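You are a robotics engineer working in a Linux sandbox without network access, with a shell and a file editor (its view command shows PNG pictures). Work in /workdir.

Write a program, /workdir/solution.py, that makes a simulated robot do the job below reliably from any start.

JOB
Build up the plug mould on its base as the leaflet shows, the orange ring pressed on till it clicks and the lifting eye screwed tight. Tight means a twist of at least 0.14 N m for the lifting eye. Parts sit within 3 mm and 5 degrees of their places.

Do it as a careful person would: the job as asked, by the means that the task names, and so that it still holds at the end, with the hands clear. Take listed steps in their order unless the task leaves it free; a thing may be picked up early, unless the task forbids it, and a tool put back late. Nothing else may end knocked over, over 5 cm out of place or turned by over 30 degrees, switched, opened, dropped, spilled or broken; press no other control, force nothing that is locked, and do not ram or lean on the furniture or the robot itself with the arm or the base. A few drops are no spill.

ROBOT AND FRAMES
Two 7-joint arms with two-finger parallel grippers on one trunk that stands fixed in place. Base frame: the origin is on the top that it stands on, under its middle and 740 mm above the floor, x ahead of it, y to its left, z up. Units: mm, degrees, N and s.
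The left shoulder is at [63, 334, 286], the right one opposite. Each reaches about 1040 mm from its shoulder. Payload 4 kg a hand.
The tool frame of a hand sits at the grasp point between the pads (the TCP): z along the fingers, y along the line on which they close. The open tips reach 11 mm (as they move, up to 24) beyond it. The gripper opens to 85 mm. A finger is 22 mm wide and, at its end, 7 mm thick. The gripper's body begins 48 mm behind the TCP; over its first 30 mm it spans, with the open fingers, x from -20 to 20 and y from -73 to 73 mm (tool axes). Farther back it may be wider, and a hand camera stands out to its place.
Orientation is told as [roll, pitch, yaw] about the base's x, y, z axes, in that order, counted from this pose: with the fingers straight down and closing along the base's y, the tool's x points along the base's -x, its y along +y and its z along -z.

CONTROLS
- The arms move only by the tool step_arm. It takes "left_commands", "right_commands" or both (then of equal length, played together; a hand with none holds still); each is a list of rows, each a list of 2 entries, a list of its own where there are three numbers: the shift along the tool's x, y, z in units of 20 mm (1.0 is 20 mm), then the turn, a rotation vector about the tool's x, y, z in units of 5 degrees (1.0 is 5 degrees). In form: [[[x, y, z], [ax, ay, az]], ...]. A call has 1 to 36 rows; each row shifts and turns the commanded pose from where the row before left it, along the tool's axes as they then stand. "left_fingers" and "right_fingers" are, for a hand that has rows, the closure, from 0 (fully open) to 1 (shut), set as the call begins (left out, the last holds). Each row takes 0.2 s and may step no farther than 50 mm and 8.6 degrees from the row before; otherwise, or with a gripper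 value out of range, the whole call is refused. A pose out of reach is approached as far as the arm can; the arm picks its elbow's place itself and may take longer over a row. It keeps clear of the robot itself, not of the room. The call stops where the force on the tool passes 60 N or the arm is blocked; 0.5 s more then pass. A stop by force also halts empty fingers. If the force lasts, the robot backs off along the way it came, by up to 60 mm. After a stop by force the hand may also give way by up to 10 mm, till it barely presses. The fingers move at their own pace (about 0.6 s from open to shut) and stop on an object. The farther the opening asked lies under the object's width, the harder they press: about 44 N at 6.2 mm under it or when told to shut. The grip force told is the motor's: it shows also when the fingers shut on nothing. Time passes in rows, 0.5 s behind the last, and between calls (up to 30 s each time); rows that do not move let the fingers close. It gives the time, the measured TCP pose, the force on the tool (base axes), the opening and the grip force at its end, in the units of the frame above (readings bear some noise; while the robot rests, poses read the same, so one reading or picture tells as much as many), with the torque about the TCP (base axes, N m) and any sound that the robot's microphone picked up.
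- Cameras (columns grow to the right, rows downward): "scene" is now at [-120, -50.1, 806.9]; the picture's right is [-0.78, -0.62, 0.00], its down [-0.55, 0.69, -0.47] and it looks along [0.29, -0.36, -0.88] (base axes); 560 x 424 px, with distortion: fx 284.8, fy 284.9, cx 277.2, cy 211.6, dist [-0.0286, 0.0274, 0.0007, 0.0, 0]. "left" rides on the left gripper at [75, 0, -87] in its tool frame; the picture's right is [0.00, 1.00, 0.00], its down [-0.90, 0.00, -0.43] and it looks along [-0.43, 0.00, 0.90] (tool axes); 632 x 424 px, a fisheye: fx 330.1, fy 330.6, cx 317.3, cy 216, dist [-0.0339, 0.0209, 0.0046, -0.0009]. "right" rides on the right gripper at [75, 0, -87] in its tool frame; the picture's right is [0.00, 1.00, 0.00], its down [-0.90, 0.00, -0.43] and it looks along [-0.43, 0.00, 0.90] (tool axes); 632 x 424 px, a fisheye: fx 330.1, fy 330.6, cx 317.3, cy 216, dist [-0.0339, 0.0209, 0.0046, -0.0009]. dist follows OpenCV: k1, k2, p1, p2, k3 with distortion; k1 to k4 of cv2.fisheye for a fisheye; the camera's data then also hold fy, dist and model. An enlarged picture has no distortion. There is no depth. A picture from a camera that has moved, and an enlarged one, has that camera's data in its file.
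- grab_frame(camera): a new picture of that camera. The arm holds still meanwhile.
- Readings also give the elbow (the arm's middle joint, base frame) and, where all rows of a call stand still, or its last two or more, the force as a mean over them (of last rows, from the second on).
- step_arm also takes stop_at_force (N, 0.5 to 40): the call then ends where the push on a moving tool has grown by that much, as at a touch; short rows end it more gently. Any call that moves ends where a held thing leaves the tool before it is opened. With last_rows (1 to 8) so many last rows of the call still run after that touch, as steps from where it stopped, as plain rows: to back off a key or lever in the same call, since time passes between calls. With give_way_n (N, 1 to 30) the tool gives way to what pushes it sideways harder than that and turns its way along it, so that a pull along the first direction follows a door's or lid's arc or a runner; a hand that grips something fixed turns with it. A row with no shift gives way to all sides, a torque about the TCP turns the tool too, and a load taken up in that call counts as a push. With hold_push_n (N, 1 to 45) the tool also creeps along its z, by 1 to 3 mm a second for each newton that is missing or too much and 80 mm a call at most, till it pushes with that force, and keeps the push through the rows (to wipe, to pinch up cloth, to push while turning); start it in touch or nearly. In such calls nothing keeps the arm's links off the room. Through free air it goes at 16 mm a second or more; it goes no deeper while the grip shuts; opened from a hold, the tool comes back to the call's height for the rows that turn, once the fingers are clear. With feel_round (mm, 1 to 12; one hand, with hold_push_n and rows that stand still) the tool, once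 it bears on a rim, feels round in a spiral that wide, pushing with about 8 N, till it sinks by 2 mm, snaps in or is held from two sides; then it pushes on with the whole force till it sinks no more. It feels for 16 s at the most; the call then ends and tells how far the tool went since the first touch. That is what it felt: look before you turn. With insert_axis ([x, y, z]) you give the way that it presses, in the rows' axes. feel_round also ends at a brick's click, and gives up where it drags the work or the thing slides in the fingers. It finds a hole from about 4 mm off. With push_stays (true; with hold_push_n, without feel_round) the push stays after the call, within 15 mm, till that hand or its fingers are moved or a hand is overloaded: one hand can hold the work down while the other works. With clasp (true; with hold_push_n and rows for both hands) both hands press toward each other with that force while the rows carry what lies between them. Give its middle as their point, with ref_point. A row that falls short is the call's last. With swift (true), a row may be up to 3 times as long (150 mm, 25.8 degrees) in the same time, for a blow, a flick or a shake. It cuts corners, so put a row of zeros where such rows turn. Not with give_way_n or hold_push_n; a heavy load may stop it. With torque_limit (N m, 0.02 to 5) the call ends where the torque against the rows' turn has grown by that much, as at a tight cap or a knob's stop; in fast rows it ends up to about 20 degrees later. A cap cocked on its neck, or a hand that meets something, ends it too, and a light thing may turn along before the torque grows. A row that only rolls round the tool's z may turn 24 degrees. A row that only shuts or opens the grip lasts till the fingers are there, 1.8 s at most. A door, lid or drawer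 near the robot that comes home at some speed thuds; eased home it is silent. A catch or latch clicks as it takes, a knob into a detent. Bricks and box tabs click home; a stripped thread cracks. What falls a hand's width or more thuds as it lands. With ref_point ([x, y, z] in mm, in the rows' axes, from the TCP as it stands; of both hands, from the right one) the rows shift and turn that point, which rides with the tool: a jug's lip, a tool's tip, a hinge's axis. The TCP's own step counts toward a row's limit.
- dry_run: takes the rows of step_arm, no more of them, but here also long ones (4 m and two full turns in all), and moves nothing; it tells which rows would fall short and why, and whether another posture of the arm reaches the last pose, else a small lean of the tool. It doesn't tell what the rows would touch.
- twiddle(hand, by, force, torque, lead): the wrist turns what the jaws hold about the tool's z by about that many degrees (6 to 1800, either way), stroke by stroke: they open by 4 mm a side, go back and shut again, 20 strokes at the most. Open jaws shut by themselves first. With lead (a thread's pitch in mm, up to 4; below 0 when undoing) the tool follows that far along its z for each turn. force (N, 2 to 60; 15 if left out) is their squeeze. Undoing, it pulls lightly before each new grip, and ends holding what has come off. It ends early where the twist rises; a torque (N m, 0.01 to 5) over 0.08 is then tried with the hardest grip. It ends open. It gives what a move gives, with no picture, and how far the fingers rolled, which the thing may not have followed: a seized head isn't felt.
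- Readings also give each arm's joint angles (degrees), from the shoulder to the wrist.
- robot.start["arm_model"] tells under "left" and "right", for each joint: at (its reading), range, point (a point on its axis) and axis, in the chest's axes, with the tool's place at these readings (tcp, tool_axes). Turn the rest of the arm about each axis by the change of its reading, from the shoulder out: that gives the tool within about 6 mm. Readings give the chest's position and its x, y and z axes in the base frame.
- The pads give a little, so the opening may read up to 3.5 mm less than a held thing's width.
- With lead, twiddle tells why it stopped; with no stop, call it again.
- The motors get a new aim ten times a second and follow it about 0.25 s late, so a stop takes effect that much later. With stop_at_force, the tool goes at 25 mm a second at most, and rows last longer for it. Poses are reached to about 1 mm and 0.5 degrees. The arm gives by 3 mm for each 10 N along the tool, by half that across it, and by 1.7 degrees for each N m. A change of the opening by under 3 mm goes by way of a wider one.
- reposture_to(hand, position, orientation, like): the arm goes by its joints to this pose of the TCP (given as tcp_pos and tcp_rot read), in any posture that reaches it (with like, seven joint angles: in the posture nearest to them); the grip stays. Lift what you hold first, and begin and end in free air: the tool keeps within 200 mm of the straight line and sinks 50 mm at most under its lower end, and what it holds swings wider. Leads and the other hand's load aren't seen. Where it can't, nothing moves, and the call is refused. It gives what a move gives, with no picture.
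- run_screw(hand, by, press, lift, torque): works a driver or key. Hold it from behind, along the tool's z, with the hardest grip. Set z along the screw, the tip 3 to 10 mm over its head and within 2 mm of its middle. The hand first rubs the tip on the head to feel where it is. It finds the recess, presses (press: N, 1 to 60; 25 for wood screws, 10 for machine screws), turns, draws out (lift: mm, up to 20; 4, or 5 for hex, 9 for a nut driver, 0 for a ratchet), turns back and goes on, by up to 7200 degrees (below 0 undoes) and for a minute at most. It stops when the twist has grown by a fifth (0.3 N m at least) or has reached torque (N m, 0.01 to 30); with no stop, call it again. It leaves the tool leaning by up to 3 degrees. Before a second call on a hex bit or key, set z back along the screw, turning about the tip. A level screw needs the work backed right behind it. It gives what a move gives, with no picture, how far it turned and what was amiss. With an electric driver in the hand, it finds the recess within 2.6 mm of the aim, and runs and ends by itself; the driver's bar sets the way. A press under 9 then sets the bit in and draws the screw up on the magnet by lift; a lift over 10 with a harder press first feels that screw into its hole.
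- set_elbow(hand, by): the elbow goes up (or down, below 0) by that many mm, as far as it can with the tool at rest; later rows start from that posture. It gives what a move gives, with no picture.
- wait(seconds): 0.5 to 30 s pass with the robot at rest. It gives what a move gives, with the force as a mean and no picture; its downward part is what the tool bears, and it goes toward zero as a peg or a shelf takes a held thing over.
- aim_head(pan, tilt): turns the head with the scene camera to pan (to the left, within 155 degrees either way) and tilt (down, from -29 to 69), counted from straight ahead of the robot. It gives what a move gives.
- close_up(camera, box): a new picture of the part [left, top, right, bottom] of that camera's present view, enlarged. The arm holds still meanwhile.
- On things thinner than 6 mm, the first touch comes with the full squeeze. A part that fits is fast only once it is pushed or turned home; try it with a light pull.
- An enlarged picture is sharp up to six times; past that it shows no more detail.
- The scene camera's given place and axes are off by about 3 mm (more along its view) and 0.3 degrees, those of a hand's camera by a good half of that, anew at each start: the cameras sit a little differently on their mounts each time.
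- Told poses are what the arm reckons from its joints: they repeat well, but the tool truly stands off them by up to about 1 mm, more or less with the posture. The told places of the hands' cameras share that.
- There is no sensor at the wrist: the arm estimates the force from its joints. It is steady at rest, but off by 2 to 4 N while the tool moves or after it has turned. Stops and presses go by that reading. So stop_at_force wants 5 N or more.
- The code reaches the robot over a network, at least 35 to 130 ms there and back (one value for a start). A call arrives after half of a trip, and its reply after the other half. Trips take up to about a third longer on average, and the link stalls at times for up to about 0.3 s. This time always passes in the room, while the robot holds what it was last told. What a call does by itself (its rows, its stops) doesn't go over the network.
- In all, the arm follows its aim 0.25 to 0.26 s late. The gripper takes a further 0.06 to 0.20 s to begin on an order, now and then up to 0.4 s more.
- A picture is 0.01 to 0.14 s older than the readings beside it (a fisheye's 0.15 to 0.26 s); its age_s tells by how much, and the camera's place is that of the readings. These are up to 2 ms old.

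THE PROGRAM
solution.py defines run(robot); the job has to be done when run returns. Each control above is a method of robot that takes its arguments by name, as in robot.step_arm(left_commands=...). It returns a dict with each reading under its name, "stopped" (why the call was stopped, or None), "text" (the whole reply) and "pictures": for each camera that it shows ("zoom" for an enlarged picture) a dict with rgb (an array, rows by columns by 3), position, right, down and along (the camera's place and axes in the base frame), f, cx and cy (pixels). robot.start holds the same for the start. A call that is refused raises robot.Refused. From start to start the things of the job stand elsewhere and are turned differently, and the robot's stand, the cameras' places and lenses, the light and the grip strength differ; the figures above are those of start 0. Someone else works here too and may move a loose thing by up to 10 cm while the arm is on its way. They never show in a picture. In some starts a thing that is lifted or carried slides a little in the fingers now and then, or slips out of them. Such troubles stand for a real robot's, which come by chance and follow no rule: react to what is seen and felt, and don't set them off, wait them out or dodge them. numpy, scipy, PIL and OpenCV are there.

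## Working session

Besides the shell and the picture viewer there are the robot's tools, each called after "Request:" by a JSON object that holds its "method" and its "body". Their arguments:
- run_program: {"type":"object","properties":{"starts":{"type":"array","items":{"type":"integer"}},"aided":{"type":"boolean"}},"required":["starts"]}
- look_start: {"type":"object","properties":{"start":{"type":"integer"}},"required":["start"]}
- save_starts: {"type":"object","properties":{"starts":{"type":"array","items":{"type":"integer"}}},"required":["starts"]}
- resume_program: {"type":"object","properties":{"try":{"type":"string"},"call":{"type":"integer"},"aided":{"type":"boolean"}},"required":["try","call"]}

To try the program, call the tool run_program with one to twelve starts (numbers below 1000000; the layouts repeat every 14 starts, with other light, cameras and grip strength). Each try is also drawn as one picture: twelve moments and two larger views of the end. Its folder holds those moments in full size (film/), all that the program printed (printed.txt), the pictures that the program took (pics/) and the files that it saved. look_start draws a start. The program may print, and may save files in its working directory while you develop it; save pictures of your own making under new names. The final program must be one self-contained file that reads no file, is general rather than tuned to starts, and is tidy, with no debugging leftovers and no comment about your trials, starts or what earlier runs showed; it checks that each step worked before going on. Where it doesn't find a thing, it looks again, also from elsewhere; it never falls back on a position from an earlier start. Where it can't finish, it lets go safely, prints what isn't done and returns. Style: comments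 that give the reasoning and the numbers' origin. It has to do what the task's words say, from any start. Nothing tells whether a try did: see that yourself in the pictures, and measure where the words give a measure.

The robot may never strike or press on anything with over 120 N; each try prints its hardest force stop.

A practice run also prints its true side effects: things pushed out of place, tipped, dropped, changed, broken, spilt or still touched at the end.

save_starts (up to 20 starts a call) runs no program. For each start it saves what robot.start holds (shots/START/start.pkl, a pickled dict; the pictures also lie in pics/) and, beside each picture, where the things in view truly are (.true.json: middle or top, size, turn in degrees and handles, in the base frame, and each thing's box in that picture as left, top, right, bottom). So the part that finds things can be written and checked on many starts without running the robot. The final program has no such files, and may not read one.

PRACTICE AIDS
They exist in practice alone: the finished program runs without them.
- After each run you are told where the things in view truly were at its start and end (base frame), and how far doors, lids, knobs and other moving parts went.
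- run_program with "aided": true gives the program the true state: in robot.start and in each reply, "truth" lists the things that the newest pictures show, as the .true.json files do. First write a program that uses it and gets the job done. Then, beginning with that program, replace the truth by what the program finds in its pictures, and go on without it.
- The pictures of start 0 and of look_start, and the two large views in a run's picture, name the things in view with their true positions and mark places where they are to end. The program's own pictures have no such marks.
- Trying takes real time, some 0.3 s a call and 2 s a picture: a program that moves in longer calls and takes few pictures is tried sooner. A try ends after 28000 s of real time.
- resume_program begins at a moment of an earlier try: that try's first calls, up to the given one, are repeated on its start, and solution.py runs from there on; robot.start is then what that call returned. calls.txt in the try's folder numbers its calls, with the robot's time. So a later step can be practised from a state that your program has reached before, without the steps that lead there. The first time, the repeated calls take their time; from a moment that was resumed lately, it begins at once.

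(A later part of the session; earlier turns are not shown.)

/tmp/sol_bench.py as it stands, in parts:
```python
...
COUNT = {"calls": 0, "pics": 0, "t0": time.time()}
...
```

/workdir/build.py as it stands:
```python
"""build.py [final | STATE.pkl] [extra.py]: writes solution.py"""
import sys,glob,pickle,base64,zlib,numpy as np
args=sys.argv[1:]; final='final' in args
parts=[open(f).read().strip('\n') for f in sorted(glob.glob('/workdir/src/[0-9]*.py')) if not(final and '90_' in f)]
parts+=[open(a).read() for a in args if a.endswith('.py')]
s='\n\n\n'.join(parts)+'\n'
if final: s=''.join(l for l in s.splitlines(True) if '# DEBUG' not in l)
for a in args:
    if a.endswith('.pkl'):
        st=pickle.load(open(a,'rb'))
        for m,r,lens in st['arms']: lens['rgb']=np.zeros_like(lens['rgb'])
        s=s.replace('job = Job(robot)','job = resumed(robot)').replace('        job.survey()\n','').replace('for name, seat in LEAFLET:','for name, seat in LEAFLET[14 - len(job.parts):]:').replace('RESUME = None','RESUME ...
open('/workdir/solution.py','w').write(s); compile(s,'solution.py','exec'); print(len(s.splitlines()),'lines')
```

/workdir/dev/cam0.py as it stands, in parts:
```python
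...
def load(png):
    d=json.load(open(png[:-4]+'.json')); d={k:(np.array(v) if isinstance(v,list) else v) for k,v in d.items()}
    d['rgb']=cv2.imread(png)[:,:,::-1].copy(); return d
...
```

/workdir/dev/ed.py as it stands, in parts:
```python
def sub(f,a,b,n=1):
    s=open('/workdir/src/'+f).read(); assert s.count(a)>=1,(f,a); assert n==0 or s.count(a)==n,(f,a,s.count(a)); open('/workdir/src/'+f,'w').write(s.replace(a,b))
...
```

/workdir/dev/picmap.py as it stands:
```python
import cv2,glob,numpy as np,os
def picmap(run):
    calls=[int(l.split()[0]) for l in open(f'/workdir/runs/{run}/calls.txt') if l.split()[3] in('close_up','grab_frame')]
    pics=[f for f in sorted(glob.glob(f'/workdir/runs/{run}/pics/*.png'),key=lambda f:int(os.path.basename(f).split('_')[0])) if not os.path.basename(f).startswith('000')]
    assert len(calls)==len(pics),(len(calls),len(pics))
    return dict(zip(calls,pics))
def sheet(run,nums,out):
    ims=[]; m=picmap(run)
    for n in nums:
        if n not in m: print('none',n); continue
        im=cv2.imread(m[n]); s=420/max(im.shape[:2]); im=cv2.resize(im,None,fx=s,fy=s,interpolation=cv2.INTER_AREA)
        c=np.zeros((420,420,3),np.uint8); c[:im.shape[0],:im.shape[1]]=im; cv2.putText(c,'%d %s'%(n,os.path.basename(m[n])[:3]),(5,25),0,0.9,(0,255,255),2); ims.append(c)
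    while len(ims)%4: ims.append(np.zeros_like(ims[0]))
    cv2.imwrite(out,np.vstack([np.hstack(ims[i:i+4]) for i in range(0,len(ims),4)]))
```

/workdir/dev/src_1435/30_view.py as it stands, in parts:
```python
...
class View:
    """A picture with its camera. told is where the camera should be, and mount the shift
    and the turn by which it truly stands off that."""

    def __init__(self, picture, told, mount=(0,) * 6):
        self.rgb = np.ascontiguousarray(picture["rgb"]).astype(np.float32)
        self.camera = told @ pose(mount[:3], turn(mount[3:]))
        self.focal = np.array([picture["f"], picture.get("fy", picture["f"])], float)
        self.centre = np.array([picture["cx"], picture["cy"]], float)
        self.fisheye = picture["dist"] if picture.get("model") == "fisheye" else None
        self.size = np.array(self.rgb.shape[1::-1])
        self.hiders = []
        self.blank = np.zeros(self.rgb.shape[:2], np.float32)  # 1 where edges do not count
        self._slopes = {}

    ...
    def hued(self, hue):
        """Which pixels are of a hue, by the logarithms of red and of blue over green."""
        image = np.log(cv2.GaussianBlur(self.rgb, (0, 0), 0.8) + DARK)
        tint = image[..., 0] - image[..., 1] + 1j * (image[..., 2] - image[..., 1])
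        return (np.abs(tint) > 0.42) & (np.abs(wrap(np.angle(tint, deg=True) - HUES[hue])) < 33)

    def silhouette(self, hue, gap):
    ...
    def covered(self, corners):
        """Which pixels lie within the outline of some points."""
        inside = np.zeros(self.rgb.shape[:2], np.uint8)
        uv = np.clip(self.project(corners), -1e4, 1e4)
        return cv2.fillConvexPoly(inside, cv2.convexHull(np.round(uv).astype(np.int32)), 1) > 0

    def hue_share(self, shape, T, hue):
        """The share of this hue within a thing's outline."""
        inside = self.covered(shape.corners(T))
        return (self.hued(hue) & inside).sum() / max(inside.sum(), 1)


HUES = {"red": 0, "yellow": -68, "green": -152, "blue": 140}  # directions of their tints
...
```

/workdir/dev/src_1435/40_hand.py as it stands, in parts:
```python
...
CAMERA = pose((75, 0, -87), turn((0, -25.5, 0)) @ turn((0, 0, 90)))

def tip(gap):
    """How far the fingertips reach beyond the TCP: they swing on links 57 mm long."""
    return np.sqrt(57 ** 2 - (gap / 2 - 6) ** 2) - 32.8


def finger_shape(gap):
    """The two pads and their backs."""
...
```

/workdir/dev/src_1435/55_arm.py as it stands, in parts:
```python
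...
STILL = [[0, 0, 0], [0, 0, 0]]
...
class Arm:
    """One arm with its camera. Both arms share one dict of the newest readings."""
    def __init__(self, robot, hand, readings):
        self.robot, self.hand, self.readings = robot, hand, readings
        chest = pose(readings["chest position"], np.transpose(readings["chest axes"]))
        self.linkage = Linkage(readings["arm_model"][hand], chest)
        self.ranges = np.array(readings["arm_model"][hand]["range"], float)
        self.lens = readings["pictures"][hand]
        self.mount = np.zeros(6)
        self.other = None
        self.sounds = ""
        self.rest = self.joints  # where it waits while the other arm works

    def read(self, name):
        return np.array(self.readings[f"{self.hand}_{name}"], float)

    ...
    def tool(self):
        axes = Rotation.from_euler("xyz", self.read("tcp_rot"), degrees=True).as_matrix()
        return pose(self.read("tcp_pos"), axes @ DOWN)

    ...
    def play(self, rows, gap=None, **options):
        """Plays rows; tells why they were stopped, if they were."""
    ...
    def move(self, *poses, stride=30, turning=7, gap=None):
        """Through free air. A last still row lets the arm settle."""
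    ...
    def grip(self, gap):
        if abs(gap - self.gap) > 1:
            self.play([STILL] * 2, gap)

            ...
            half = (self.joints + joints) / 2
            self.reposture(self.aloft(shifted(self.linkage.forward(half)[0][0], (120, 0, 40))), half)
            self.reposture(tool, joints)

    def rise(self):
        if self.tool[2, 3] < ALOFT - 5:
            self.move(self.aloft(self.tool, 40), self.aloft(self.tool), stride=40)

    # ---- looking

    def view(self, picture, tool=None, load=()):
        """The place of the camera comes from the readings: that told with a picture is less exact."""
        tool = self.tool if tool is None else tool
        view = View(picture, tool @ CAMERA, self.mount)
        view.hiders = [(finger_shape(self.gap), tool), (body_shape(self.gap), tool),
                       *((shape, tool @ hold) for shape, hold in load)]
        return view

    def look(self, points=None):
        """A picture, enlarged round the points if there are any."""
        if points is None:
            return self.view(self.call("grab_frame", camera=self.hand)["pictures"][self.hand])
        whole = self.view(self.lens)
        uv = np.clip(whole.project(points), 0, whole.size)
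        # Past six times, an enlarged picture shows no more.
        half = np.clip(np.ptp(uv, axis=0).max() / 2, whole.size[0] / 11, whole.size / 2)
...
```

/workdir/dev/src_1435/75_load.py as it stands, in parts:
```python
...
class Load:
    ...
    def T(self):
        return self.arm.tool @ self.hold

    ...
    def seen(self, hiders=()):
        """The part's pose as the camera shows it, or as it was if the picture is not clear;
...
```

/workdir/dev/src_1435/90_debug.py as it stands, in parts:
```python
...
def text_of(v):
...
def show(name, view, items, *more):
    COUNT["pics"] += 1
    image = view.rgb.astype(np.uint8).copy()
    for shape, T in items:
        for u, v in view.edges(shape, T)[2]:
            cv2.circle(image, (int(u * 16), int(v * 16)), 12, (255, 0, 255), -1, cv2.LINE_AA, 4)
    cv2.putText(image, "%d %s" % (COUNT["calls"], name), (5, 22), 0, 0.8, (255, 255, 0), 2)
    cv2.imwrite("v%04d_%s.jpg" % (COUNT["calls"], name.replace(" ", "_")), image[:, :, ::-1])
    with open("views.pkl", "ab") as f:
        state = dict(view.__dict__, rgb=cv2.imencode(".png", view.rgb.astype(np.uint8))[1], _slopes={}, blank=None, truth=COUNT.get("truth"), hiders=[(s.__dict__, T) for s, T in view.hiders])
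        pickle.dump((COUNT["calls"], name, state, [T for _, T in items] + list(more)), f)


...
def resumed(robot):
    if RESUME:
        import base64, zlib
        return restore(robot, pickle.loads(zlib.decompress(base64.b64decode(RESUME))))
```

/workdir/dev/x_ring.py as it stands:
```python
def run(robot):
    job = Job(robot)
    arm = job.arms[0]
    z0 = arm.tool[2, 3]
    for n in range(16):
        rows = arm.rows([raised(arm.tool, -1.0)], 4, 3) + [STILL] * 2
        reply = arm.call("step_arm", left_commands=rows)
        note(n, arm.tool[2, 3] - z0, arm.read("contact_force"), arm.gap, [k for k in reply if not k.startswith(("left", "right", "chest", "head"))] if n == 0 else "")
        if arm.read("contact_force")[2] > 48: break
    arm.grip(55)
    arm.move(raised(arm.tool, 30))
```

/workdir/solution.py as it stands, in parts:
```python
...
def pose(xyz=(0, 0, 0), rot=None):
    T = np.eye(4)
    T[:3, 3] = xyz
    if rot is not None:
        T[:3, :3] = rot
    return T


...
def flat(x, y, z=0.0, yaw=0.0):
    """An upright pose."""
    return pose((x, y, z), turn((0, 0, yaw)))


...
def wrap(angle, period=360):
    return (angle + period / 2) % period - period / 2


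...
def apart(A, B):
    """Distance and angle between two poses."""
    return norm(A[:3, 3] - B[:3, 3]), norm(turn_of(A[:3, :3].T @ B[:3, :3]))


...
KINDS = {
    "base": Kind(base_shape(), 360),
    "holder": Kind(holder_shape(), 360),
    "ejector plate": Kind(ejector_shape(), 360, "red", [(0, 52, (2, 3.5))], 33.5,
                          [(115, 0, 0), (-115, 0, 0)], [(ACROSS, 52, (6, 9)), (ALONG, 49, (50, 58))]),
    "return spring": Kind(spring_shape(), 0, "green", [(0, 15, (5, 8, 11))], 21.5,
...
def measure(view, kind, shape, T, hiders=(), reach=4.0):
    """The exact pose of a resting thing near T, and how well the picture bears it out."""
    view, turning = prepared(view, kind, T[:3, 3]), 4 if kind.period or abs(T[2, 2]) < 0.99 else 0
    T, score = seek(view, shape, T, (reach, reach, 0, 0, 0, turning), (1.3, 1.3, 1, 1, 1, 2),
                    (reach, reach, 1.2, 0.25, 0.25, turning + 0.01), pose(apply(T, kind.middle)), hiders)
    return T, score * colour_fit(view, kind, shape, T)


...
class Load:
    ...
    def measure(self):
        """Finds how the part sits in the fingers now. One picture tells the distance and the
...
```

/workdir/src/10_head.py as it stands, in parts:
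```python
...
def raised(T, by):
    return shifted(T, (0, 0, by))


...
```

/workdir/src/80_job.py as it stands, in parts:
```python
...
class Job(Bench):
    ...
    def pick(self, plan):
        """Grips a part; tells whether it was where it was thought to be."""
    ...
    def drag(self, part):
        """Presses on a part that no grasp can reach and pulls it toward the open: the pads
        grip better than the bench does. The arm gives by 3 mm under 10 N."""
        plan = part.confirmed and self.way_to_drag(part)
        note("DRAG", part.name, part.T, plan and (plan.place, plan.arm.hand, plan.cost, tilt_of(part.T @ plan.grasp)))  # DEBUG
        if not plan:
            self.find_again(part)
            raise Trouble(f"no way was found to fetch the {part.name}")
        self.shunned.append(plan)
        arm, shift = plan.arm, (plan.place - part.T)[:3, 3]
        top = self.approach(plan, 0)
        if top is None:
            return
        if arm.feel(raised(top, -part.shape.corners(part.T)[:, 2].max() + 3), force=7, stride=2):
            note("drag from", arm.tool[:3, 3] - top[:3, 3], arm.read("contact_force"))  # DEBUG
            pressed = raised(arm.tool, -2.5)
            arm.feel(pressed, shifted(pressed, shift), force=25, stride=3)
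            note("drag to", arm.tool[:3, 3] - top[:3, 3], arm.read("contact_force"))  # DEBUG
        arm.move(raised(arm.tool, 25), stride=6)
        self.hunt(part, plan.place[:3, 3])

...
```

```bash
cd /workdir && cat > /tmp/cast.py <<'E'
import cv2,glob,numpy as np,os,re
rows=[];seen=set()
for d in sorted(glob.glob('/workdir/runs/0[2-3]*_start*'))[::-1]:
    s=int(d.split('start')[1])
    for hand in('left','right'):
        fs=[f for f in sorted(glob.glob(f'{d}/pics/*_{hand}.png')) if '/000_' not in f]
        if (s,hand) in seen or not fs: continue
        seen.add((s,hand))
        def t(px): 
            l=np.log(px.reshape(-1,3).astype(float)+1); return np.array([np.median(l[:,0]-l[:,1]),np.median(l[:,2]-l[:,1])])
        im=cv2.GaussianBlur(cv2.imread(fs[0])[:,:,::-1].astype(np.float32),(0,0),1.5); im0=cv2.GaussianBlur(cv2.imread(f'{d}/pics/000_{hand}.png')[:,:,::-1].astype(np.float32),(0,0),1.5)
        rows.append((s,hand,t(im[100:260,200:430]),t(im[400:420,130:500][im[400:420,130:500].sum(2)<260]),t(im0[400:420,130:500][im0[400:420,130:500].sum(2)<260]),im[400:420,290:340].mean()))
rows.sort(key=lambda r:r[2][0])
for r in rows[:6]+rows[-8:]: print(r[0],r[1],*[x.round(2) for x in r[2:5]],round(r[5]))
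B,F,F0=(np.array([r[i] for r in rows]) for i in(2,3,4)); print(len(rows),'bench mean',B.mean(0).round(3),'sd',B.std(0).round(3),'fing mean',F.mean(0).round(3),F.std(0).round(3),'diff sd',(B-F).std(0).round(3),'start-pic',F0.mean(0).round(3),(B-F0).std(0).round(3), np.abs(B-F0-(B-F0).mean(0)).max(0).round(2))
a=cv2.imread('/workdir/runs/033_start57/pics/000_right.png');b=cv2.imread('/workdir/runs/033_start57/pics/005_right.png'); cv2.imwrite('/tmp/f.png',np.hstack([a,b]))
E
timeout 200 python3 /tmp/cast.py
```

```text
13 right [-0.  -0.1] [-0.04 -0.01] [-0.05 -0.02] 202
59 left [ 0. -0.] [0.05 0.04] [0.05 0.02] 162
28 left [ 0.   -0.08] [-0.04  0.  ] [-0.04 -0.  ] 150
6 left [ 0.01 -0.03] [ 0.02 -0.  ] [ 0.02 -0.02] 132
28 right [ 0.02 -0.08] [-0.02  0.  ] [-0.01 -0.  ] 162
64 left [ 0.02 -0.06] [-0.01  0.04] [-0.02  0.04] 178
8 right [ 0.11 -0.14] [ 0.1  -0.05] [ 0.1  -0.06] 178
33 right [ 0.11 -0.14] [ 0.11 -0.06] [ 0.1  -0.06] 214
57 left [ 0.11 -0.16] [ 0.12 -0.11] [ 0.11 -0.1 ] 96
0 right [ 0.12 -0.09] [ 0.12 -0.02] [ 0.11 -0.02] 145
41 right [ 0.12 -0.16] [ 0.12 -0.09] [ 0.12 -0.1 ] 77
35 right [ 0.12 -0.14] [ 0.13 -0.08] [ 0.12 -0.08] 136
29 left [ 0.12 -0.15] [ 0.12 -0.1 ] [ 0.12 -0.1 ] 81
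57 right [ 0.27 -0.25] [ 0.32 -0.21] [ 0.3  -0.23] 211
98 bench mean [ 0.067 -0.107] sd [0.035 0.033] fing mean [ 0.054 -0.031] [0.046 0.042] diff sd [0.015 0.017] start-pic [ 0.048 -0.033] [0.016 0.017] [0.07 0.07]
```

View /tmp/f.png

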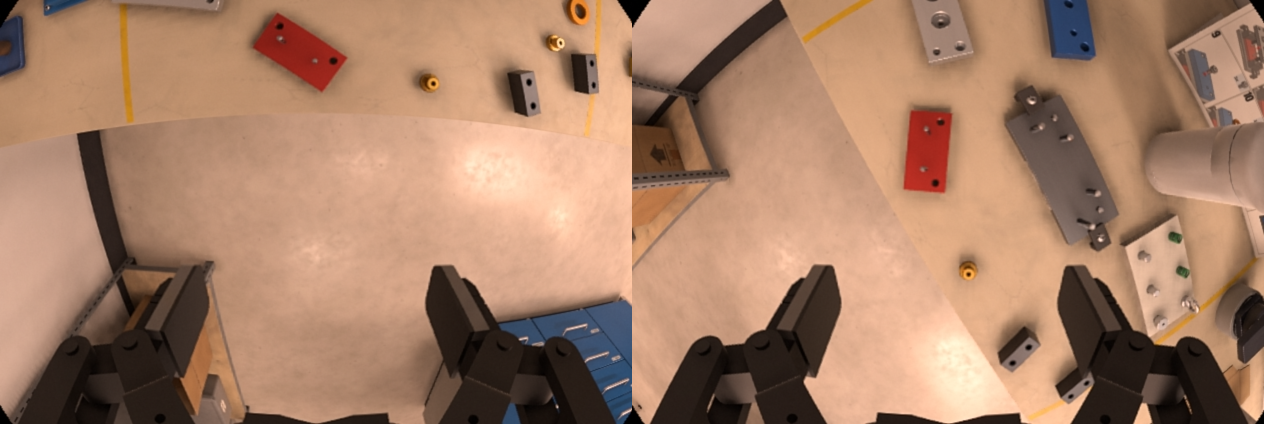

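```bash
cd /workdir && python3 - <<'E'
exec(open('/workdir/dev/ed.py').read())
sub('30_view.py','''    and the turn by which it truly stands off that."""

    def __init__(self, picture, told, mount=(0,) * 6):
        self.rgb = np.ascontiguousarray(picture["rgb"]).astype(np.float32)
''','''    and the turn by which it truly stands off that. The gains take its colour cast out."""

    def __init__(self, picture, told, mount=(0,) * 6, gains=1):
        self.rgb = np.ascontiguousarray(picture["rgb"]).astype(np.float32) * np.float32(gains)
''')
sub('30_view.py','''        return (np.abs(tint) > 0.42) & (np.abs(wrap(np.angle(tint, deg=True) - HUES[hue])) < 33)
''','''        strong = (np.abs(tint) > 0.42) & (self.rgb.min(2) < 160)  # the gains tint a burnt-out white
        return strong & (np.abs(wrap(np.angle(tint, deg=True) - HUES[hue])) < 33)
''')
sub('55_arm.py','''        self.mount = np.zeros(6)
''','''        self.mount = np.zeros(6)
        self.gains = self.white_balance()
''')
sub('55_arm.py','''    # ---- looking

''','''    # ---- looking

    def white_balance(self):
        """Gains for red, green and blue, with the fingers for a grey card."""
        view = View(self.lens, CAMERA)
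        fingers = np.any([view.covered(hull) for hull in finger_shape(self.gap).hulls], 0)
        seen = cv2.GaussianBlur(view.rgb, (0, 0), 1.5)[fingers] + 1
        return FINGER_GREY / np.median(seen / seen[:, 1:2], 0)

''')
sub('55_arm.py','view = View(picture, tool @ CAMERA, self.mount)','view = View(picture, tool @ CAMERA, self.mount, self.gains)')
sub('40_hand.py','''

def tip(gap):''','''FINGER_GREY = np.array([1.05, 1, 0.97])  # the fingers' red, green and blue in an average camera


def tip(gap):''')
sub('80_job.py','''        self.shunned.append(plan)
        if not self.pick(plan):
            self.shunned.pop()
            return None
''','''        self.shunned.append(plan)
        was = part.T
        if not self.pick(plan):
            if part.T is None or apart(was, part.T)[0] > 5:  # else it is badly seen from that side
                self.shunned.pop()
            return None
''')
sub('90_debug.py','image = view.rgb.astype(np.uint8).copy()','image = np.clip(view.rgb, 0, 255).astype(np.uint8).copy()')
sub('90_debug.py','view.rgb.astype(np.uint8))[1]','np.clip(view.rgb, 0, 255).astype(np.uint8))[1]')
E
python3 build.py; sed -n 1,12p src/40_hand.py
cat > /tmp/wb.py <<'E'
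exec(open('/workdir/solution.py').read())
exec(open('/workdir/dev/picmap.py').read())
import json
def lens(d,h):
    j=json.load(open(f'{d}/pics/000_{h}.json')); j['rgb']=cv2.imread(f'{d}/pics/000_{h}.png')[:,:,::-1]; return j
class A: gap=85.3
G=[];B=[];seen=set()
for d in sorted(glob.glob('/workdir/runs/0[2-3]*_start*'))[::-1]:
    s=int(d.split('start')[1])
    for h in('left','right'):
        fs=[f for f in sorted(glob.glob(f'{d}/pics/*_{h}.png')) if '/000_' not in f]
        if (s,h) in seen or not fs or not os.path.exists(f'{d}/pics/000_{h}.json'): continue
        seen.add((s,h)); A.lens=lens(d,h); g=Arm.white_balance(A); G.append(g)
        px=np.log(cv2.GaussianBlur(cv2.imread(fs[0])[:,:,::-1].astype(np.float32),(0,0),1.5)[100:260,200:430].reshape(-1,3)*g+1); B.append(np.median(px-px[:,1:2],0))
G=np.array(G);B=np.array(B); print(len(G),'gains mean',G.mean(0).round(3),'min',G.min(0).round(2),'max',G.max(0).round(2),'bench after',B.mean(0).round(3),B.std(0).round(3),B.min(0).round(2),B.max(0).round(2))
m=picmap('033_start57'); kind=KINDS['cavity plate']; A.lens=lens('/workdir/runs/033_start57','right'); g=Arm.white_balance(A); print(g)
for n in (269,279,275):
    j=json.load(open(m[n][:-3]+'json')); j['rgb']=cv2.imread(m[n])[:,:,::-1]
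    R=np.column_stack([j['right'],j['down'],j['along']]); u,_,vt=np.linalg.svd(R)
    v=View(j,pose(j['position'],u@vt),gains=g); T,score=measure(v,kind,kind.shape,flat(95,-598,0,63),(),5); print(n,round(score,2),round(v.hue_share(kind.shape,T,'blue'),2))
E
ulimit -v 1800000; timeout 250 python3 /tmp/wb.py
```

```text
2548 lines
# ---------------------------------------------------------------- the gripper

OPEN = 85.2  # the opening at closure 0

# The hand camera in the tool frame, as the task gives it.
CAMERA = pose((75, 0, -87), turn((0, -25.5, 0)) @ turn((0, 0, 90)))
FINGER_GREY = np.array([1.05, 1, 0.97])  # the fingers' red, green and blue in an average camera


def tip(gap):
    """How far the fingertips reach beyond the TCP: they swing on links 57 mm long."""
    return np.sqrt(57 ** 2 - (gap / 2 - 6) ** 2) - 32.8
98 gains mean [1.    1.    1.008] min [0.77 1.   0.93] max [1.09 1.   1.23] bench after [ 0.066  0.    -0.1  ] [0.013 0.    0.015] [-0.    0.   -0.13] [ 0.09  0.   -0.04]
[0.7710335  1.         1.23056275]
269 0.97 0.8
279 0.97 0.81
275 0.96 0.91
```

```bash
cd /workdir && for f in runs/02[89]_*/log.txt runs/031*/log.txt; do echo -n "$(dirname $f | cut -c6-) "; awk '/PLAN locating ring/{p=1} /CHECKPOINT 13/{p=0} p' $f | grep -E "down|home|snap|TOUCH|PLAN" | sed -e 's/PLAN locating ring to base <[^>]*>//' -e 's/cost [0-9.]* width 42//' -e 's/yaw.*//' -e 's/step_arm//' -e 's/stopped in row//' -e 's/(.* hand)://' | cut -c1-75 | tr -s ' ' | tr '\n' '|' | cut -c1-260; echo; done; cat dev/x_ring.py | head -60
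```

```text
028_start14 #276 left tilt 16 z 26.4 |#290 down False [0.21 0.10 0.70] [-0.13 0.35 -0.24] [-0.90 -0.90 4.00]|#291 home 0.70 0 0.01|#292 ! left heard: snap|

028_start15 #294 left tilt 16 z 26.4 |#308 down False [-0.13 -0.05 1.04] [-0.05 0.15 0.16] [2.90 1.70 2.10]|#309 home 1.04 0 0.03|#310 ! left heard: snap|

028_start16 #284 left tilt 16 z 26.4 |#298 ! left heard: snap|#298 down False [-0.32 0.08 0.63] [-0.11 -0.12 -0.09] [3.00 -0.60 4.00]|#299 home 0.63 0 0.01|

028_start17 #286 left tilt 8 z 25.5 |#300 down False [0.22 -0.70 1.04] [-0.00 -0.11 0.09] [0.80 1.00 4.30]|#301 home 1.04 0 0.08|#302 ! left heard: snap|

028_start18 #372 left tilt 16 z 26.4 |#386 down False [0.26 -0.09 1.12] [-0.23 0.02 -0.06] [-2.20 0.50 4.60]|#387 home 1.12 0 0.03|#388 ! left heard: snap|

028_start19 #290 left tilt 8 z 25.5 |#304 ! left heard: snap|#304 down False [-0.57 0.07 -0.06] [-0.31 0.09 0.12] [-2.10 1.90 2.90]|#305 home -0.06 0 0.08|

028_start20 #279 right tilt 8 z 25.5 |#293 ! right heard: snap|#293 down False [-0.31 0.46 0.00] [-0.14 -0.23 0.05] [-1.70 -2.20 4.20]|#294 home 0.00 0 0.02|

028_start21 #320 left tilt 16 z 26.4 |#334 ! left heard: snap|#334 down False [0.02 0.39 0.42] [-0.22 -0.17 0.08] [0.10 1.90 2.20]|#335 home 0.42 0 0.02|

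028_start22 #340 left tilt -8 z 25.5 |#355 ! left heard: snap|#355 down False [-0.05 -0.06 0.19] [-0.21 -0.08 0.12] [-1.60 1.80 1.70]|#356 home 0.19 0 0.02|

028_start23 #273 right tilt 0 z 24.2 |#288 ! right heard: snap|#288 down False [-0.24 0.51 0.19] [0.24 0.20 -0.38] [-1.60 0.50 4.00]|#289 home 0.19 0 0.02|

028_start24 #283 left tilt 0 z 24.2 |#297 ! left heard: snap|#297 down False [0.28 0.29 0.01] [0.03 0.05 -0.02] [-0.50 1.10 3.10]|#298 home 0.01 0 0.09|

028_start25 #294 left tilt 16 z 26.4 |#309 ! left heard: snap|#309 down False [-0.09 0.26 0.09] [-0.07 -0.20 -0.21] [-1.00 5.10 2.50]|#310 home 0.09 0 0.02|

029_start24 #278 left tilt 0 z 24.2 |#293 down False [0.17 -0.43 0.94] [-0.27 -0.28 -0.15] [1.10 0.40 3.80]|#294 home 0.94 0 0.07|#295 ! left heard: snap|

029_start26 #318 left tilt 16 z 26.4 |#332 ! left heard: snap|#332 down False [-0.08 -0.23 0.59] [0.02 -0.08 -0.11] [-1.20 0.00 3.60]|#333 home 0.59 0 0.04|

029_start27 #374 left tilt -8 z 25.5 |#389 ! left heard: snap|#389 down False [0.04 -0.18 0.01] [-0.00 0.16 0.32] [-0.30 0.50 5.30]|#390 home 0.01 0 0.07|

029_start28 #302 left tilt 16 z 26.4 |#316 ! left heard: snap|#316 down False [0.33 0.04 0.88] [-0.11 -0.21 -0.32] [0.30 0.50 3.40]|#317 home 0.88 0 0.09|

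029_start29 
029_start30 #293 left tilt 16 z 26.4 |#307 down False [-0.30 -0.86 1.44] [0.09 0.07 0.15] [-0.40 0.10 5.40]|#308 home 1.44 0 0.01|#309 ! left heard: snap|

029_start31 #269 left tilt 8 z 25.5 |#286 left tilt -8 z 25.5 |#305 right tilt -8 z 25.5 |#320 ! right heard: snap|#320 down False [-0.00 -0.27 0.24] [0.11 0.06 -0.15] [0.00 0.60 6.80]|#321 home 0.24 0 0.05|

029_start32 #288 left tilt 16 z 26.4 |#303 down False [0.55 -0.32 0.67] [-0.12 0.30 0.08] [-0.40 1.20 4.30]|#304 home 0.67 0 0.01|#305 ! left heard: snap|

029_start33 #273 left tilt 8 z 25.5 |#287 ! left heard: snap|#287 down False [0.55 0.35 1.15] [-0.18 0.12 -0.42] [1.50 3.10 3.60]|#288 home 1.15 0 0.05|

029_start34 #317 right tilt 8 z 25.5 |#331 ! right heard: snap|#331 down False [-0.12 -0.07 0.63] [0.33 -0.30 -0.07] [-1.70 -0.20 4.70]|#332 home 0.63 0 0.02|

029_start35 #293 left tilt 16 z 26.4 |#307 ! left heard: snap|#307 down False [-0.16 0.20 0.78] [-0.05 -0.18 0.17] [-0.50 1.90 5.30]|#308 home 0.78 0 0.01|

029_start38 #286 left tilt 0 z 24.2 |#301 ! left heard: snap|#301 down False [0.22 0.13 0.37] [-0.13 -0.14 0.11] [-0.60 1.20 3.70]|#302 home 0.37 0 0.03|

031_start45 #287 left tilt 8 z 25.5 |#301 ! left heard: snap|#301 down False [-0.25 -0.31 0.15] [0.16 -0.05 0.16] [-0.10 3.50 3.00]|#302 home 0.15 0 0.04|

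def run(robot):
    job = Job(robot)
    arm = job.arms[0]
    z0 = arm.tool[2, 3]
    for n in range(16):
        rows = arm.rows([raised(arm.tool, -1.0)], 4, 3) + [STILL] * 2
        reply = arm.call("step_arm", left_commands=rows)
        note(n, arm.tool[2, 3] - z0, arm.read("contact_force"), arm.gap, [k for k in reply if not k.startswith(("left", "right", "chest", "head"))] if n == 0 else "")
        if arm.read("contact_force")[2] > 48: break
    arm.grip(55)
    arm.move(raised(arm.tool, 30))
```

```bash
cd /workdir && python3 - <<'E'
import pickle,json,numpy as np
st=pickle.load(open('runs/028_start25/state12.pkl','rb'))
print(st['mould'].round(1),[(n,T[:3,3].round()) for n,T,p in st['parts']])
arms=[]
for (m,r,l),h in zip(st['arms'],('left','right')):
    j=json.load(open(f'runs/033_start53/pics/000_{h}.json')); j['rgb']=l['rgb']; arms.append((m*0,r,j))
st['arms']=arms; st['calibrated']=set(); st['calls']=305
pickle.dump(st,open('dev/states/s53.pkl','wb'))
E
cat > dev/x_ring2.py <<'E'
def run(robot):
    print({k: v for k, v in robot.start.items() if k.startswith("left") or k in ("heard", "stopped", "t")})
    job = resumed(robot)
    arm = job.arms[0]
    def truth(tag):
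        arm.look()
        things = COUNT["truth"]; things = things["things"] if isinstance(things, dict) else things
        print(tag, [(t["name"], t["centre"], t.get("tilt"), t.get("foot_top_z")) for t in things if t["name"] in ("locating ring", "sprue bush", "cavity plate")])
    def say(tag):
        print(tag, text_of([arm.tool[:3, 3], arm.read("contact_force"), arm.read("torque"), arm.gap]), repr(arm.sounds.strip()))
    truth("start"); arm.play([STILL] * 3); say("rest")
    for n in range(14):
        arm.play(arm.rows([raised(arm.tool, 1.5)], 4, 3) + [STILL] * 3); say("up %d" % n)
        if n % 3 == 2: truth("   ")
        if arm.tool[2, 3] > 120.5 + 0 and n > 2 and arm.read("contact_force")[2] < -3: break
        if n >= 7: break
    truth("pulled")
    arm.grip(50); say("open"); arm.play([STILL] * 3); say("open rest"); truth("open")
    arm.move(raised(arm.tool, 30)); truth("away")
E
python3 build.py dev/states/s53.pkl dev/x_ring2.py
```

```text
[[  -0.    -1.     0.   221.3]
 [   1.    -0.     0.  -403.1]
 [   0.     0.     1.     0. ]
 [   0.     0.     0.     1. ]] [('locating ring', array([204., -51.,   0.])), ('lifting eye', array([  64., -124.,    7.]))]
resume at call 305
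2569 lines
```

Request:
{"method": "resume_program", "body": {"try": "033_start53", "call": 305, "aided": true}}

```text
start 53: the program ran to its end; ended at 586 s after 19 calls; force stops 0; side effects: none; picture: runs/034_start53/film.png
truly, at the start (base frame, mm): ejector plate middle [381.0, -613.0, 32.0], turned 80.0 degrees; core plate middle [278.0, -614.0, 9.0], turned 91.0 degrees; cavity plate middle [28.0, -579.0, 11.0], turned 101.0 degrees; return spring middle [65.0, -242.0, 29.0], turned 90.0 degrees; spacer block middle [350.0, -281.0, 17.0], turned 56.0 degrees; core insert middle [331.0, -345.0, 11.0], turned 54.0 degrees; guide pillar middle [125.0, -242.0, 21.0], turned 90.0 degrees; return spring middle [65.0, -182.0, 29.0], turned 90.0 degrees; spacer block middle [367.0, -178.0, 17.0], turned 73.0 degrees; core insert middle [183.0, -235.0, 11.0], turned 66.0 degrees; guide pillar middle [125.0, -182.0, 21.0], turned 90.0 degrees; sprue bush middle [125.0, -122.0, 21.0], turned 90.0 degrees; locating ring middle [203.0, -52.0, 6.0], turned -130.0 degrees; lifting eye middle [65.0, -122.0, 33.0], turned 90.0 degrees; spare coil middle [297.0, 49.0, 14.0], turned 98.0 degrees; brown kit box left front ear middle [329.0, 167.0, 2.0], turned to -0.0 degrees (shut 90.0, open 0.0)
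truly, at the end (base frame, mm): ejector plate middle [222.0, -402.0, 48.0], turned 90.0 degrees; core plate middle [222.0, -402.0, 59.0], turned 90.0 degrees; cavity plate middle [222.0, -403.0, 79.0], turned 90.0 degrees; spacer block middle [222.0, -336.0, 33.0], turned 90.0 degrees; spacer block middle [222.0, -468.0, 33.0], turned -90.0 degrees; guide pillar middle [208.0, -469.0, 72.0], turned 166.0 degrees; sprue bush middle [222.0, -404.0, 85.0], turned 165.0 degrees; locating ring middle [222.0, -403.0, 96.0], turned 76.0 degrees; lifting eye middle [65.0, -122.0, 33.0], turned 90.0 degrees; filter bowl middle [202.0, -840.0, 88.0], turned 90.0 degrees; pin holder middle [95.0, -182.0, 14.0], turned 90.0 degrees; baffle nut middle [202.0, -840.0, 87.0], turned 90.0 degrees; new element middle [202.0, -840.0, 61.0], turned -90.0 degrees; leaflet middle [-146.0, -354.0, 133.0], turned 88.0 degrees; clogged element middle [272.0, -1000.0, 21.0], turned -90.0 degrees; spares tray middle [272.0, -1000.0, 6.0], turned 90.0 degrees
truly, parts that move: brown kit box left front ear turns from 90 (shut) to 0 (open) degrees: -0 at the start, -0 to -0 on the way, -0 at the end; brown kit box inner wall turns from 90 (shut) to 0 (open) degrees: 0 at the start, 0 to 0 on the way, 0 at the end; brown kit box wall top turns from 90 (shut) to 0 (open) degrees: -0 at the start, -0 to -0 on the way, -0 at the end
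{'stopped': None, 't': 567.6, 'left_tcp_pos': [224.8, -399.7, 114.6], 'left_tcp_rot': [0.6, 16.5, 60.4], 'left_contact_force': [-3.7, 7.6, 18.5], 'left_torque': [0.19, 0.17, -0.05], 'left_finger_gap': 40.9, 'left_grasp_force': 28.0, 'left_joint angles': [61.0, 70.4, -49.3, 34.9, 35.9, 72.2, 34.9], 'left_elbow': [258.0, -11.8, 431.2], "left joints allow a turn about the tool's z of": [140.0, -220.0]}
start [('cavity plate', [222.0, -403.0, 79.0], 0, [68.0, 90.0]), ('sprue bush', [222.0, -404.0, 85.0], 0, [68.0, 102.0]), ('locating ring', [222.0, -403.0, 96.0], 0, [90.0, 101.0])]
rest [[224.80 -399.70 114.60] [-3.70 7.50 18.00] [0.19 0.17 -0.07] 40.90] ''
up 0 [[224.80 -399.70 114.60] [-3.40 6.60 15.80] [0.14 0.16 -0.07] 40.90] ''
up 1 [[224.80 -399.70 114.60] [-3.30 6.00 14.80] [0.13 0.18 -0.10] 40.90] ''
up 2 [[224.80 -399.70 114.60] [-3.30 4.90 12.50] [0.11 0.13 -0.06] 40.90] ''
    [('cavity plate', [222.0, -403.0, 79.0], 0, [68.0, 90.0]), ('sprue bush', [222.0, -404.0, 85.0], 0, [68.0, 102.0]), ('locating ring', [222.0, -403.0, 96.0], 0, [90.0, 101.0])]
up 3 [[224.80 -399.70 114.60] [-3.00 4.60 11.20] [0.03 0.13 -0.09] 40.90] ''
up 4 [[224.80 -399.70 114.60] [-2.80 3.50 8.90] [0.01 0.13 -0.09] 40.90] ''
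up 5 [[224.90 -399.70 114.60] [-2.70 3.00 7.70] [-0.06 -0.05 -0.02] 40.90] ''
    [('cavity plate', [222.0, -403.0, 79.0], 0, [68.0, 90.0]), ('sprue bush', [222.0, -404.0, 85.0], 0, [68.0, 102.0]), ('locating ring', [222.0, -403.0, 96.0], 0, [90.0, 101.0])]
up 6 [[224.90 -399.70 114.60] [-2.60 2.90 6.80] [-0.09 -0.06 -0.03] 40.90] ''
up 7 [[224.90 -399.70 114.60] [-2.30 1.50 3.70] [-0.17 -0.07 -0.03] 40.90] ''
pulled [('cavity plate', [222.0, -403.0, 79.0], 0, [68.0, 90.0]), ('sprue bush', [222.0, -404.0, 85.0], 0, [68.0, 102.0]), ('locating ring', [222.0, -403.0, 96.0], 0, [90.0, 101.0])]
open [[224.80 -399.70 114.40] [-0.20 -1.20 0.60] [0.19 -0.01 -0.10] 49.90] ''
open rest [[224.80 -399.70 114.60] [-0.50 -1.00 0.50] [0.16 -0.05 -0.09] 49.90] ''
open [('cavity plate', [222.0, -403.0, 79.0], 0, [68.0, 90.0]), ('sprue bush', [222.0, -404.0, 85.0], 0, [69.0, 102.0]), ('locating ring', [222.0, -403.0, 96.0], 0, [90.0, 101.0])]
away [('cavity plate', [222.0, -403.0, 79.0], 0, [68.0, 90.0]), ('sprue bush', [222.0, -404.0, 85.0], 0, [69.0, 102.0]), ('locating ring', [222.0, -403.0, 96.0], 0, [90.0, 101.0])]
```

```bash
cd /workdir && cat > dev/x_ring2.py <<'E'
def run(robot):
    job = resumed(robot)
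    arm = job.arms[0]
    def truth(tag):
        arm.look()
        things = COUNT["truth"]; things = things["things"] if isinstance(things, dict) else things
        print(tag, [(t["name"], t["centre"], t.get("tilt"), t.get("foot_top_z")) for t in things if t["name"] in ("locating ring", "sprue bush", "cavity plate")])
    def say(tag):
        print(tag, text_of([arm.tool[:3, 3], arm.read("contact_force"), arm.read("torque"), arm.gap]), repr(arm.sounds.strip()))
    home = arm.tool
    arm.play(arm.rows([raised(home, 11)], 3, 3) + [STILL] * 3); say("unloaded")
    arm.grip(50); say("open"); truth("   ")
    arm.move(raised(home, 6)); arm.move(home); say("again")
    arm.grip(0); arm.play([STILL] * 3); say("gripped"); truth("   ")
    for n in range(6):
        arm.play(arm.rows([raised(arm.tool, 2)], 4, 3) + [STILL] * 3); say("up %d" % n)
        if n % 2: truth("   ")
        if arm.tool[2, 3] > home[2, 3] + 5: break
    truth("pulled")
    arm.grip(50); say("open"); arm.play([STILL] * 3); say("open rest"); truth("open")
    arm.move(raised(home, 6)); arm.move(home); arm.grip(0); say("gripped again")
    for n in range(5):
        arm.play(arm.rows([raised(arm.tool, -3)], 1, 3) + [STILL] * 3); say("down %d" % n)
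    truth("pushed")
    arm.play(arm.rows([raised(arm.tool, 14)], 3, 3) + [STILL] * 3); say("unloaded")
    arm.grip(50); arm.move(raised(arm.tool, 30)); truth("away")
E
python3 build.py dev/states/s53.pkl dev/x_ring2.py
```

```text
resume at call 305
2576 lines
```

Request:
{"method": "resume_program", "body": {"try": "033_start53", "call": 305, "aided": true}}

```text
start 53: the program ran to its end; ended at 604 s after 30 calls; force stops 0; side effects: none; picture: runs/035_start53/film.png
truly, at the start (base frame, mm): ejector plate middle [381.0, -613.0, 32.0], turned 80.0 degrees; core plate middle [278.0, -614.0, 9.0], turned 91.0 degrees; cavity plate middle [28.0, -579.0, 11.0], turned 101.0 degrees; return spring middle [65.0, -242.0, 29.0], turned 90.0 degrees; spacer block middle [350.0, -281.0, 17.0], turned 56.0 degrees; core insert middle [331.0, -345.0, 11.0], turned 54.0 degrees; guide pillar middle [125.0, -242.0, 21.0], turned 90.0 degrees; return spring middle [65.0, -182.0, 29.0], turned 90.0 degrees; spacer block middle [367.0, -178.0, 17.0], turned 73.0 degrees; core insert middle [183.0, -235.0, 11.0], turned 66.0 degrees; guide pillar middle [125.0, -182.0, 21.0], turned 90.0 degrees; sprue bush middle [125.0, -122.0, 21.0], turned 90.0 degrees; locating ring middle [203.0, -52.0, 6.0], turned -130.0 degrees; lifting eye middle [65.0, -122.0, 33.0], turned 90.0 degrees; spare coil middle [297.0, 49.0, 14.0], turned 98.0 degrees; brown kit box left front ear middle [329.0, 167.0, 2.0], turned to -0.0 degrees (shut 90.0, open 0.0)
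truly, at the end (base frame, mm): ejector plate middle [222.0, -402.0, 48.0], turned 90.0 degrees; core plate middle [222.0, -402.0, 59.0], turned 90.0 degrees; cavity plate middle [222.0, -403.0, 79.0], turned 90.0 degrees; spacer block middle [222.0, -336.0, 33.0], turned 90.0 degrees; spacer block middle [222.0, -468.0, 33.0], turned -90.0 degrees; guide pillar middle [208.0, -468.0, 72.0], turned 166.0 degrees; sprue bush middle [223.0, -403.0, 85.0], turned 165.0 degrees; locating ring middle [222.0, -403.0, 97.0], turned 76.0 degrees; lifting eye middle [65.0, -122.0, 33.0], turned 90.0 degrees; filter bowl middle [202.0, -840.0, 88.0], turned 90.0 degrees; pin holder middle [95.0, -182.0, 14.0], turned 90.0 degrees; baffle nut middle [202.0, -840.0, 87.0], turned 90.0 degrees; new element middle [202.0, -840.0, 61.0], turned -90.0 degrees; leaflet middle [-146.0, -354.0, 133.0], turned 88.0 degrees; clogged element middle [272.0, -1000.0, 21.0], turned -90.0 degrees; spares tray middle [272.0, -1000.0, 6.0], turned 90.0 degrees
truly, parts that move: brown kit box left front ear turns from 90 (shut) to 0 (open) degrees: -0 at the start, -0 to -0 on the way, -0 at the end
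[[224.70 -399.70 114.40] [0.30 -0.10 0.10] [0.03 0.16 -0.15] 49.90] ''
    [('cavity plate', [222.0, -403.0, 79.0], 0, [68.0, 90.0]), ('sprue bush', [222.0, -404.0, 85.0], 0, [69.0, 102.0]), ('locating ring', [222.0, -403.0, 96.0], 0, [90.0, 101.0])]
again [[224.70 -399.10 114.60] [0.70 -0.60 -0.30] [0.06 0.09 -0.18] 49.90] ''
gripped [[224.90 -399.10 115.10] [-0.10 -1.30 0.90] [0.19 -0.04 -0.14] 40.90] 'pop'
    [('cavity plate', [222.0, -403.0, 79.0], 0, [68.0, 90.0]), ('sprue bush', [222.0, -403.0, 85.0], 0, [69.0, 102.0]), ('locating ring', [222.0, -403.0, 96.0], 0, [90.0, 101.0])]
up 0 [[225.00 -399.00 116.90] [-0.40 0.40 -0.10] [-0.08 -0.16 -0.14] 40.90] 'pop'
up 1 [[225.10 -399.10 118.80] [-0.80 -0.30 0.80] [0.08 -0.20 -0.07] 40.90] 'pop'
    [('cavity plate', [222.0, -403.0, 79.0], 0, [68.0, 90.0]), ('sprue bush', [222.0, -403.0, 85.0], 0, [69.0, 102.0]), ('locating ring', [222.0, -403.0, 99.0], 0, [94.0, 105.0])]
up 2 [[224.90 -398.90 120.40] [-0.60 -1.20 -0.10] [0.11 -0.17 -0.10] 40.90] 'pop'
pulled [('cavity plate', [222.0, -403.0, 79.0], 0, [68.0, 90.0]), ('sprue bush', [222.0, -403.0, 85.0], 0, [69.0, 102.0]), ('locating ring', [222.0, -403.0, 101.0], 0, [96.0, 107.0])]
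open [[224.90 -398.90 120.30] [-1.00 -1.10 0.10] [0.09 -0.20 -0.08] 49.90] 'pop'
open rest [[224.90 -398.90 120.30] [-1.00 -1.40 -0.40] [0.11 -0.19 -0.04] 49.90] 'pop'
open [('cavity plate', [222.0, -403.0, 79.0], 0, [68.0, 90.0]), ('sprue bush', [222.0, -403.0, 85.0], 0, [69.0, 102.0]), ('locating ring', [222.0, -403.0, 97.0], 0, [91.0, 102.0])]
gripped again [[224.80 -399.70 114.80] [-0.80 0.10 2.50] [0.00 -0.14 -0.07] 40.30] 'pop'
down 0 [[224.80 -399.80 114.70] [-1.00 1.00 5.70] [0.12 -0.15 -0.04] 40.30] 'pop'
down 1 [[224.80 -400.00 114.60] [-2.00 1.90 10.10] [0.27 -0.29 -0.02] 40.30] 'pop'
down 2 [[224.70 -400.00 114.50] [-2.50 3.20 12.90] [0.29 -0.32 0.05] 40.30] 'pop'
down 3 [[224.80 -400.00 114.50] [-2.60 2.80 14.10] [0.20 -0.33 0.05] 40.30] 'pop'
down 4 [[224.80 -400.00 114.50] [-2.80 4.10 17.40] [0.30 -0.31 0.02] 40.30] 'pop'
pushed [('cavity plate', [222.0, -403.0, 79.0], 0, [68.0, 90.0]), ('sprue bush', [223.0, -403.0, 85.0], 0, [68.0, 102.0]), ('locating ring', [223.0, -403.0, 97.0], 0, [91.0, 102.0])]
unloaded [[224.90 -400.10 114.70] [-1.40 -1.30 4.60] [0.22 -0.19 -0.01] 40.30] 'pop'
away [('cavity plate', [222.0, -403.0, 79.0], 0, [68.0, 90.0]), ('sprue bush', [223.0, -403.0, 85.0], 0, [69.0, 102.0]), ('locating ring', [222.0, -403.0, 97.0], 0, [91.0, 102.0])]
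```

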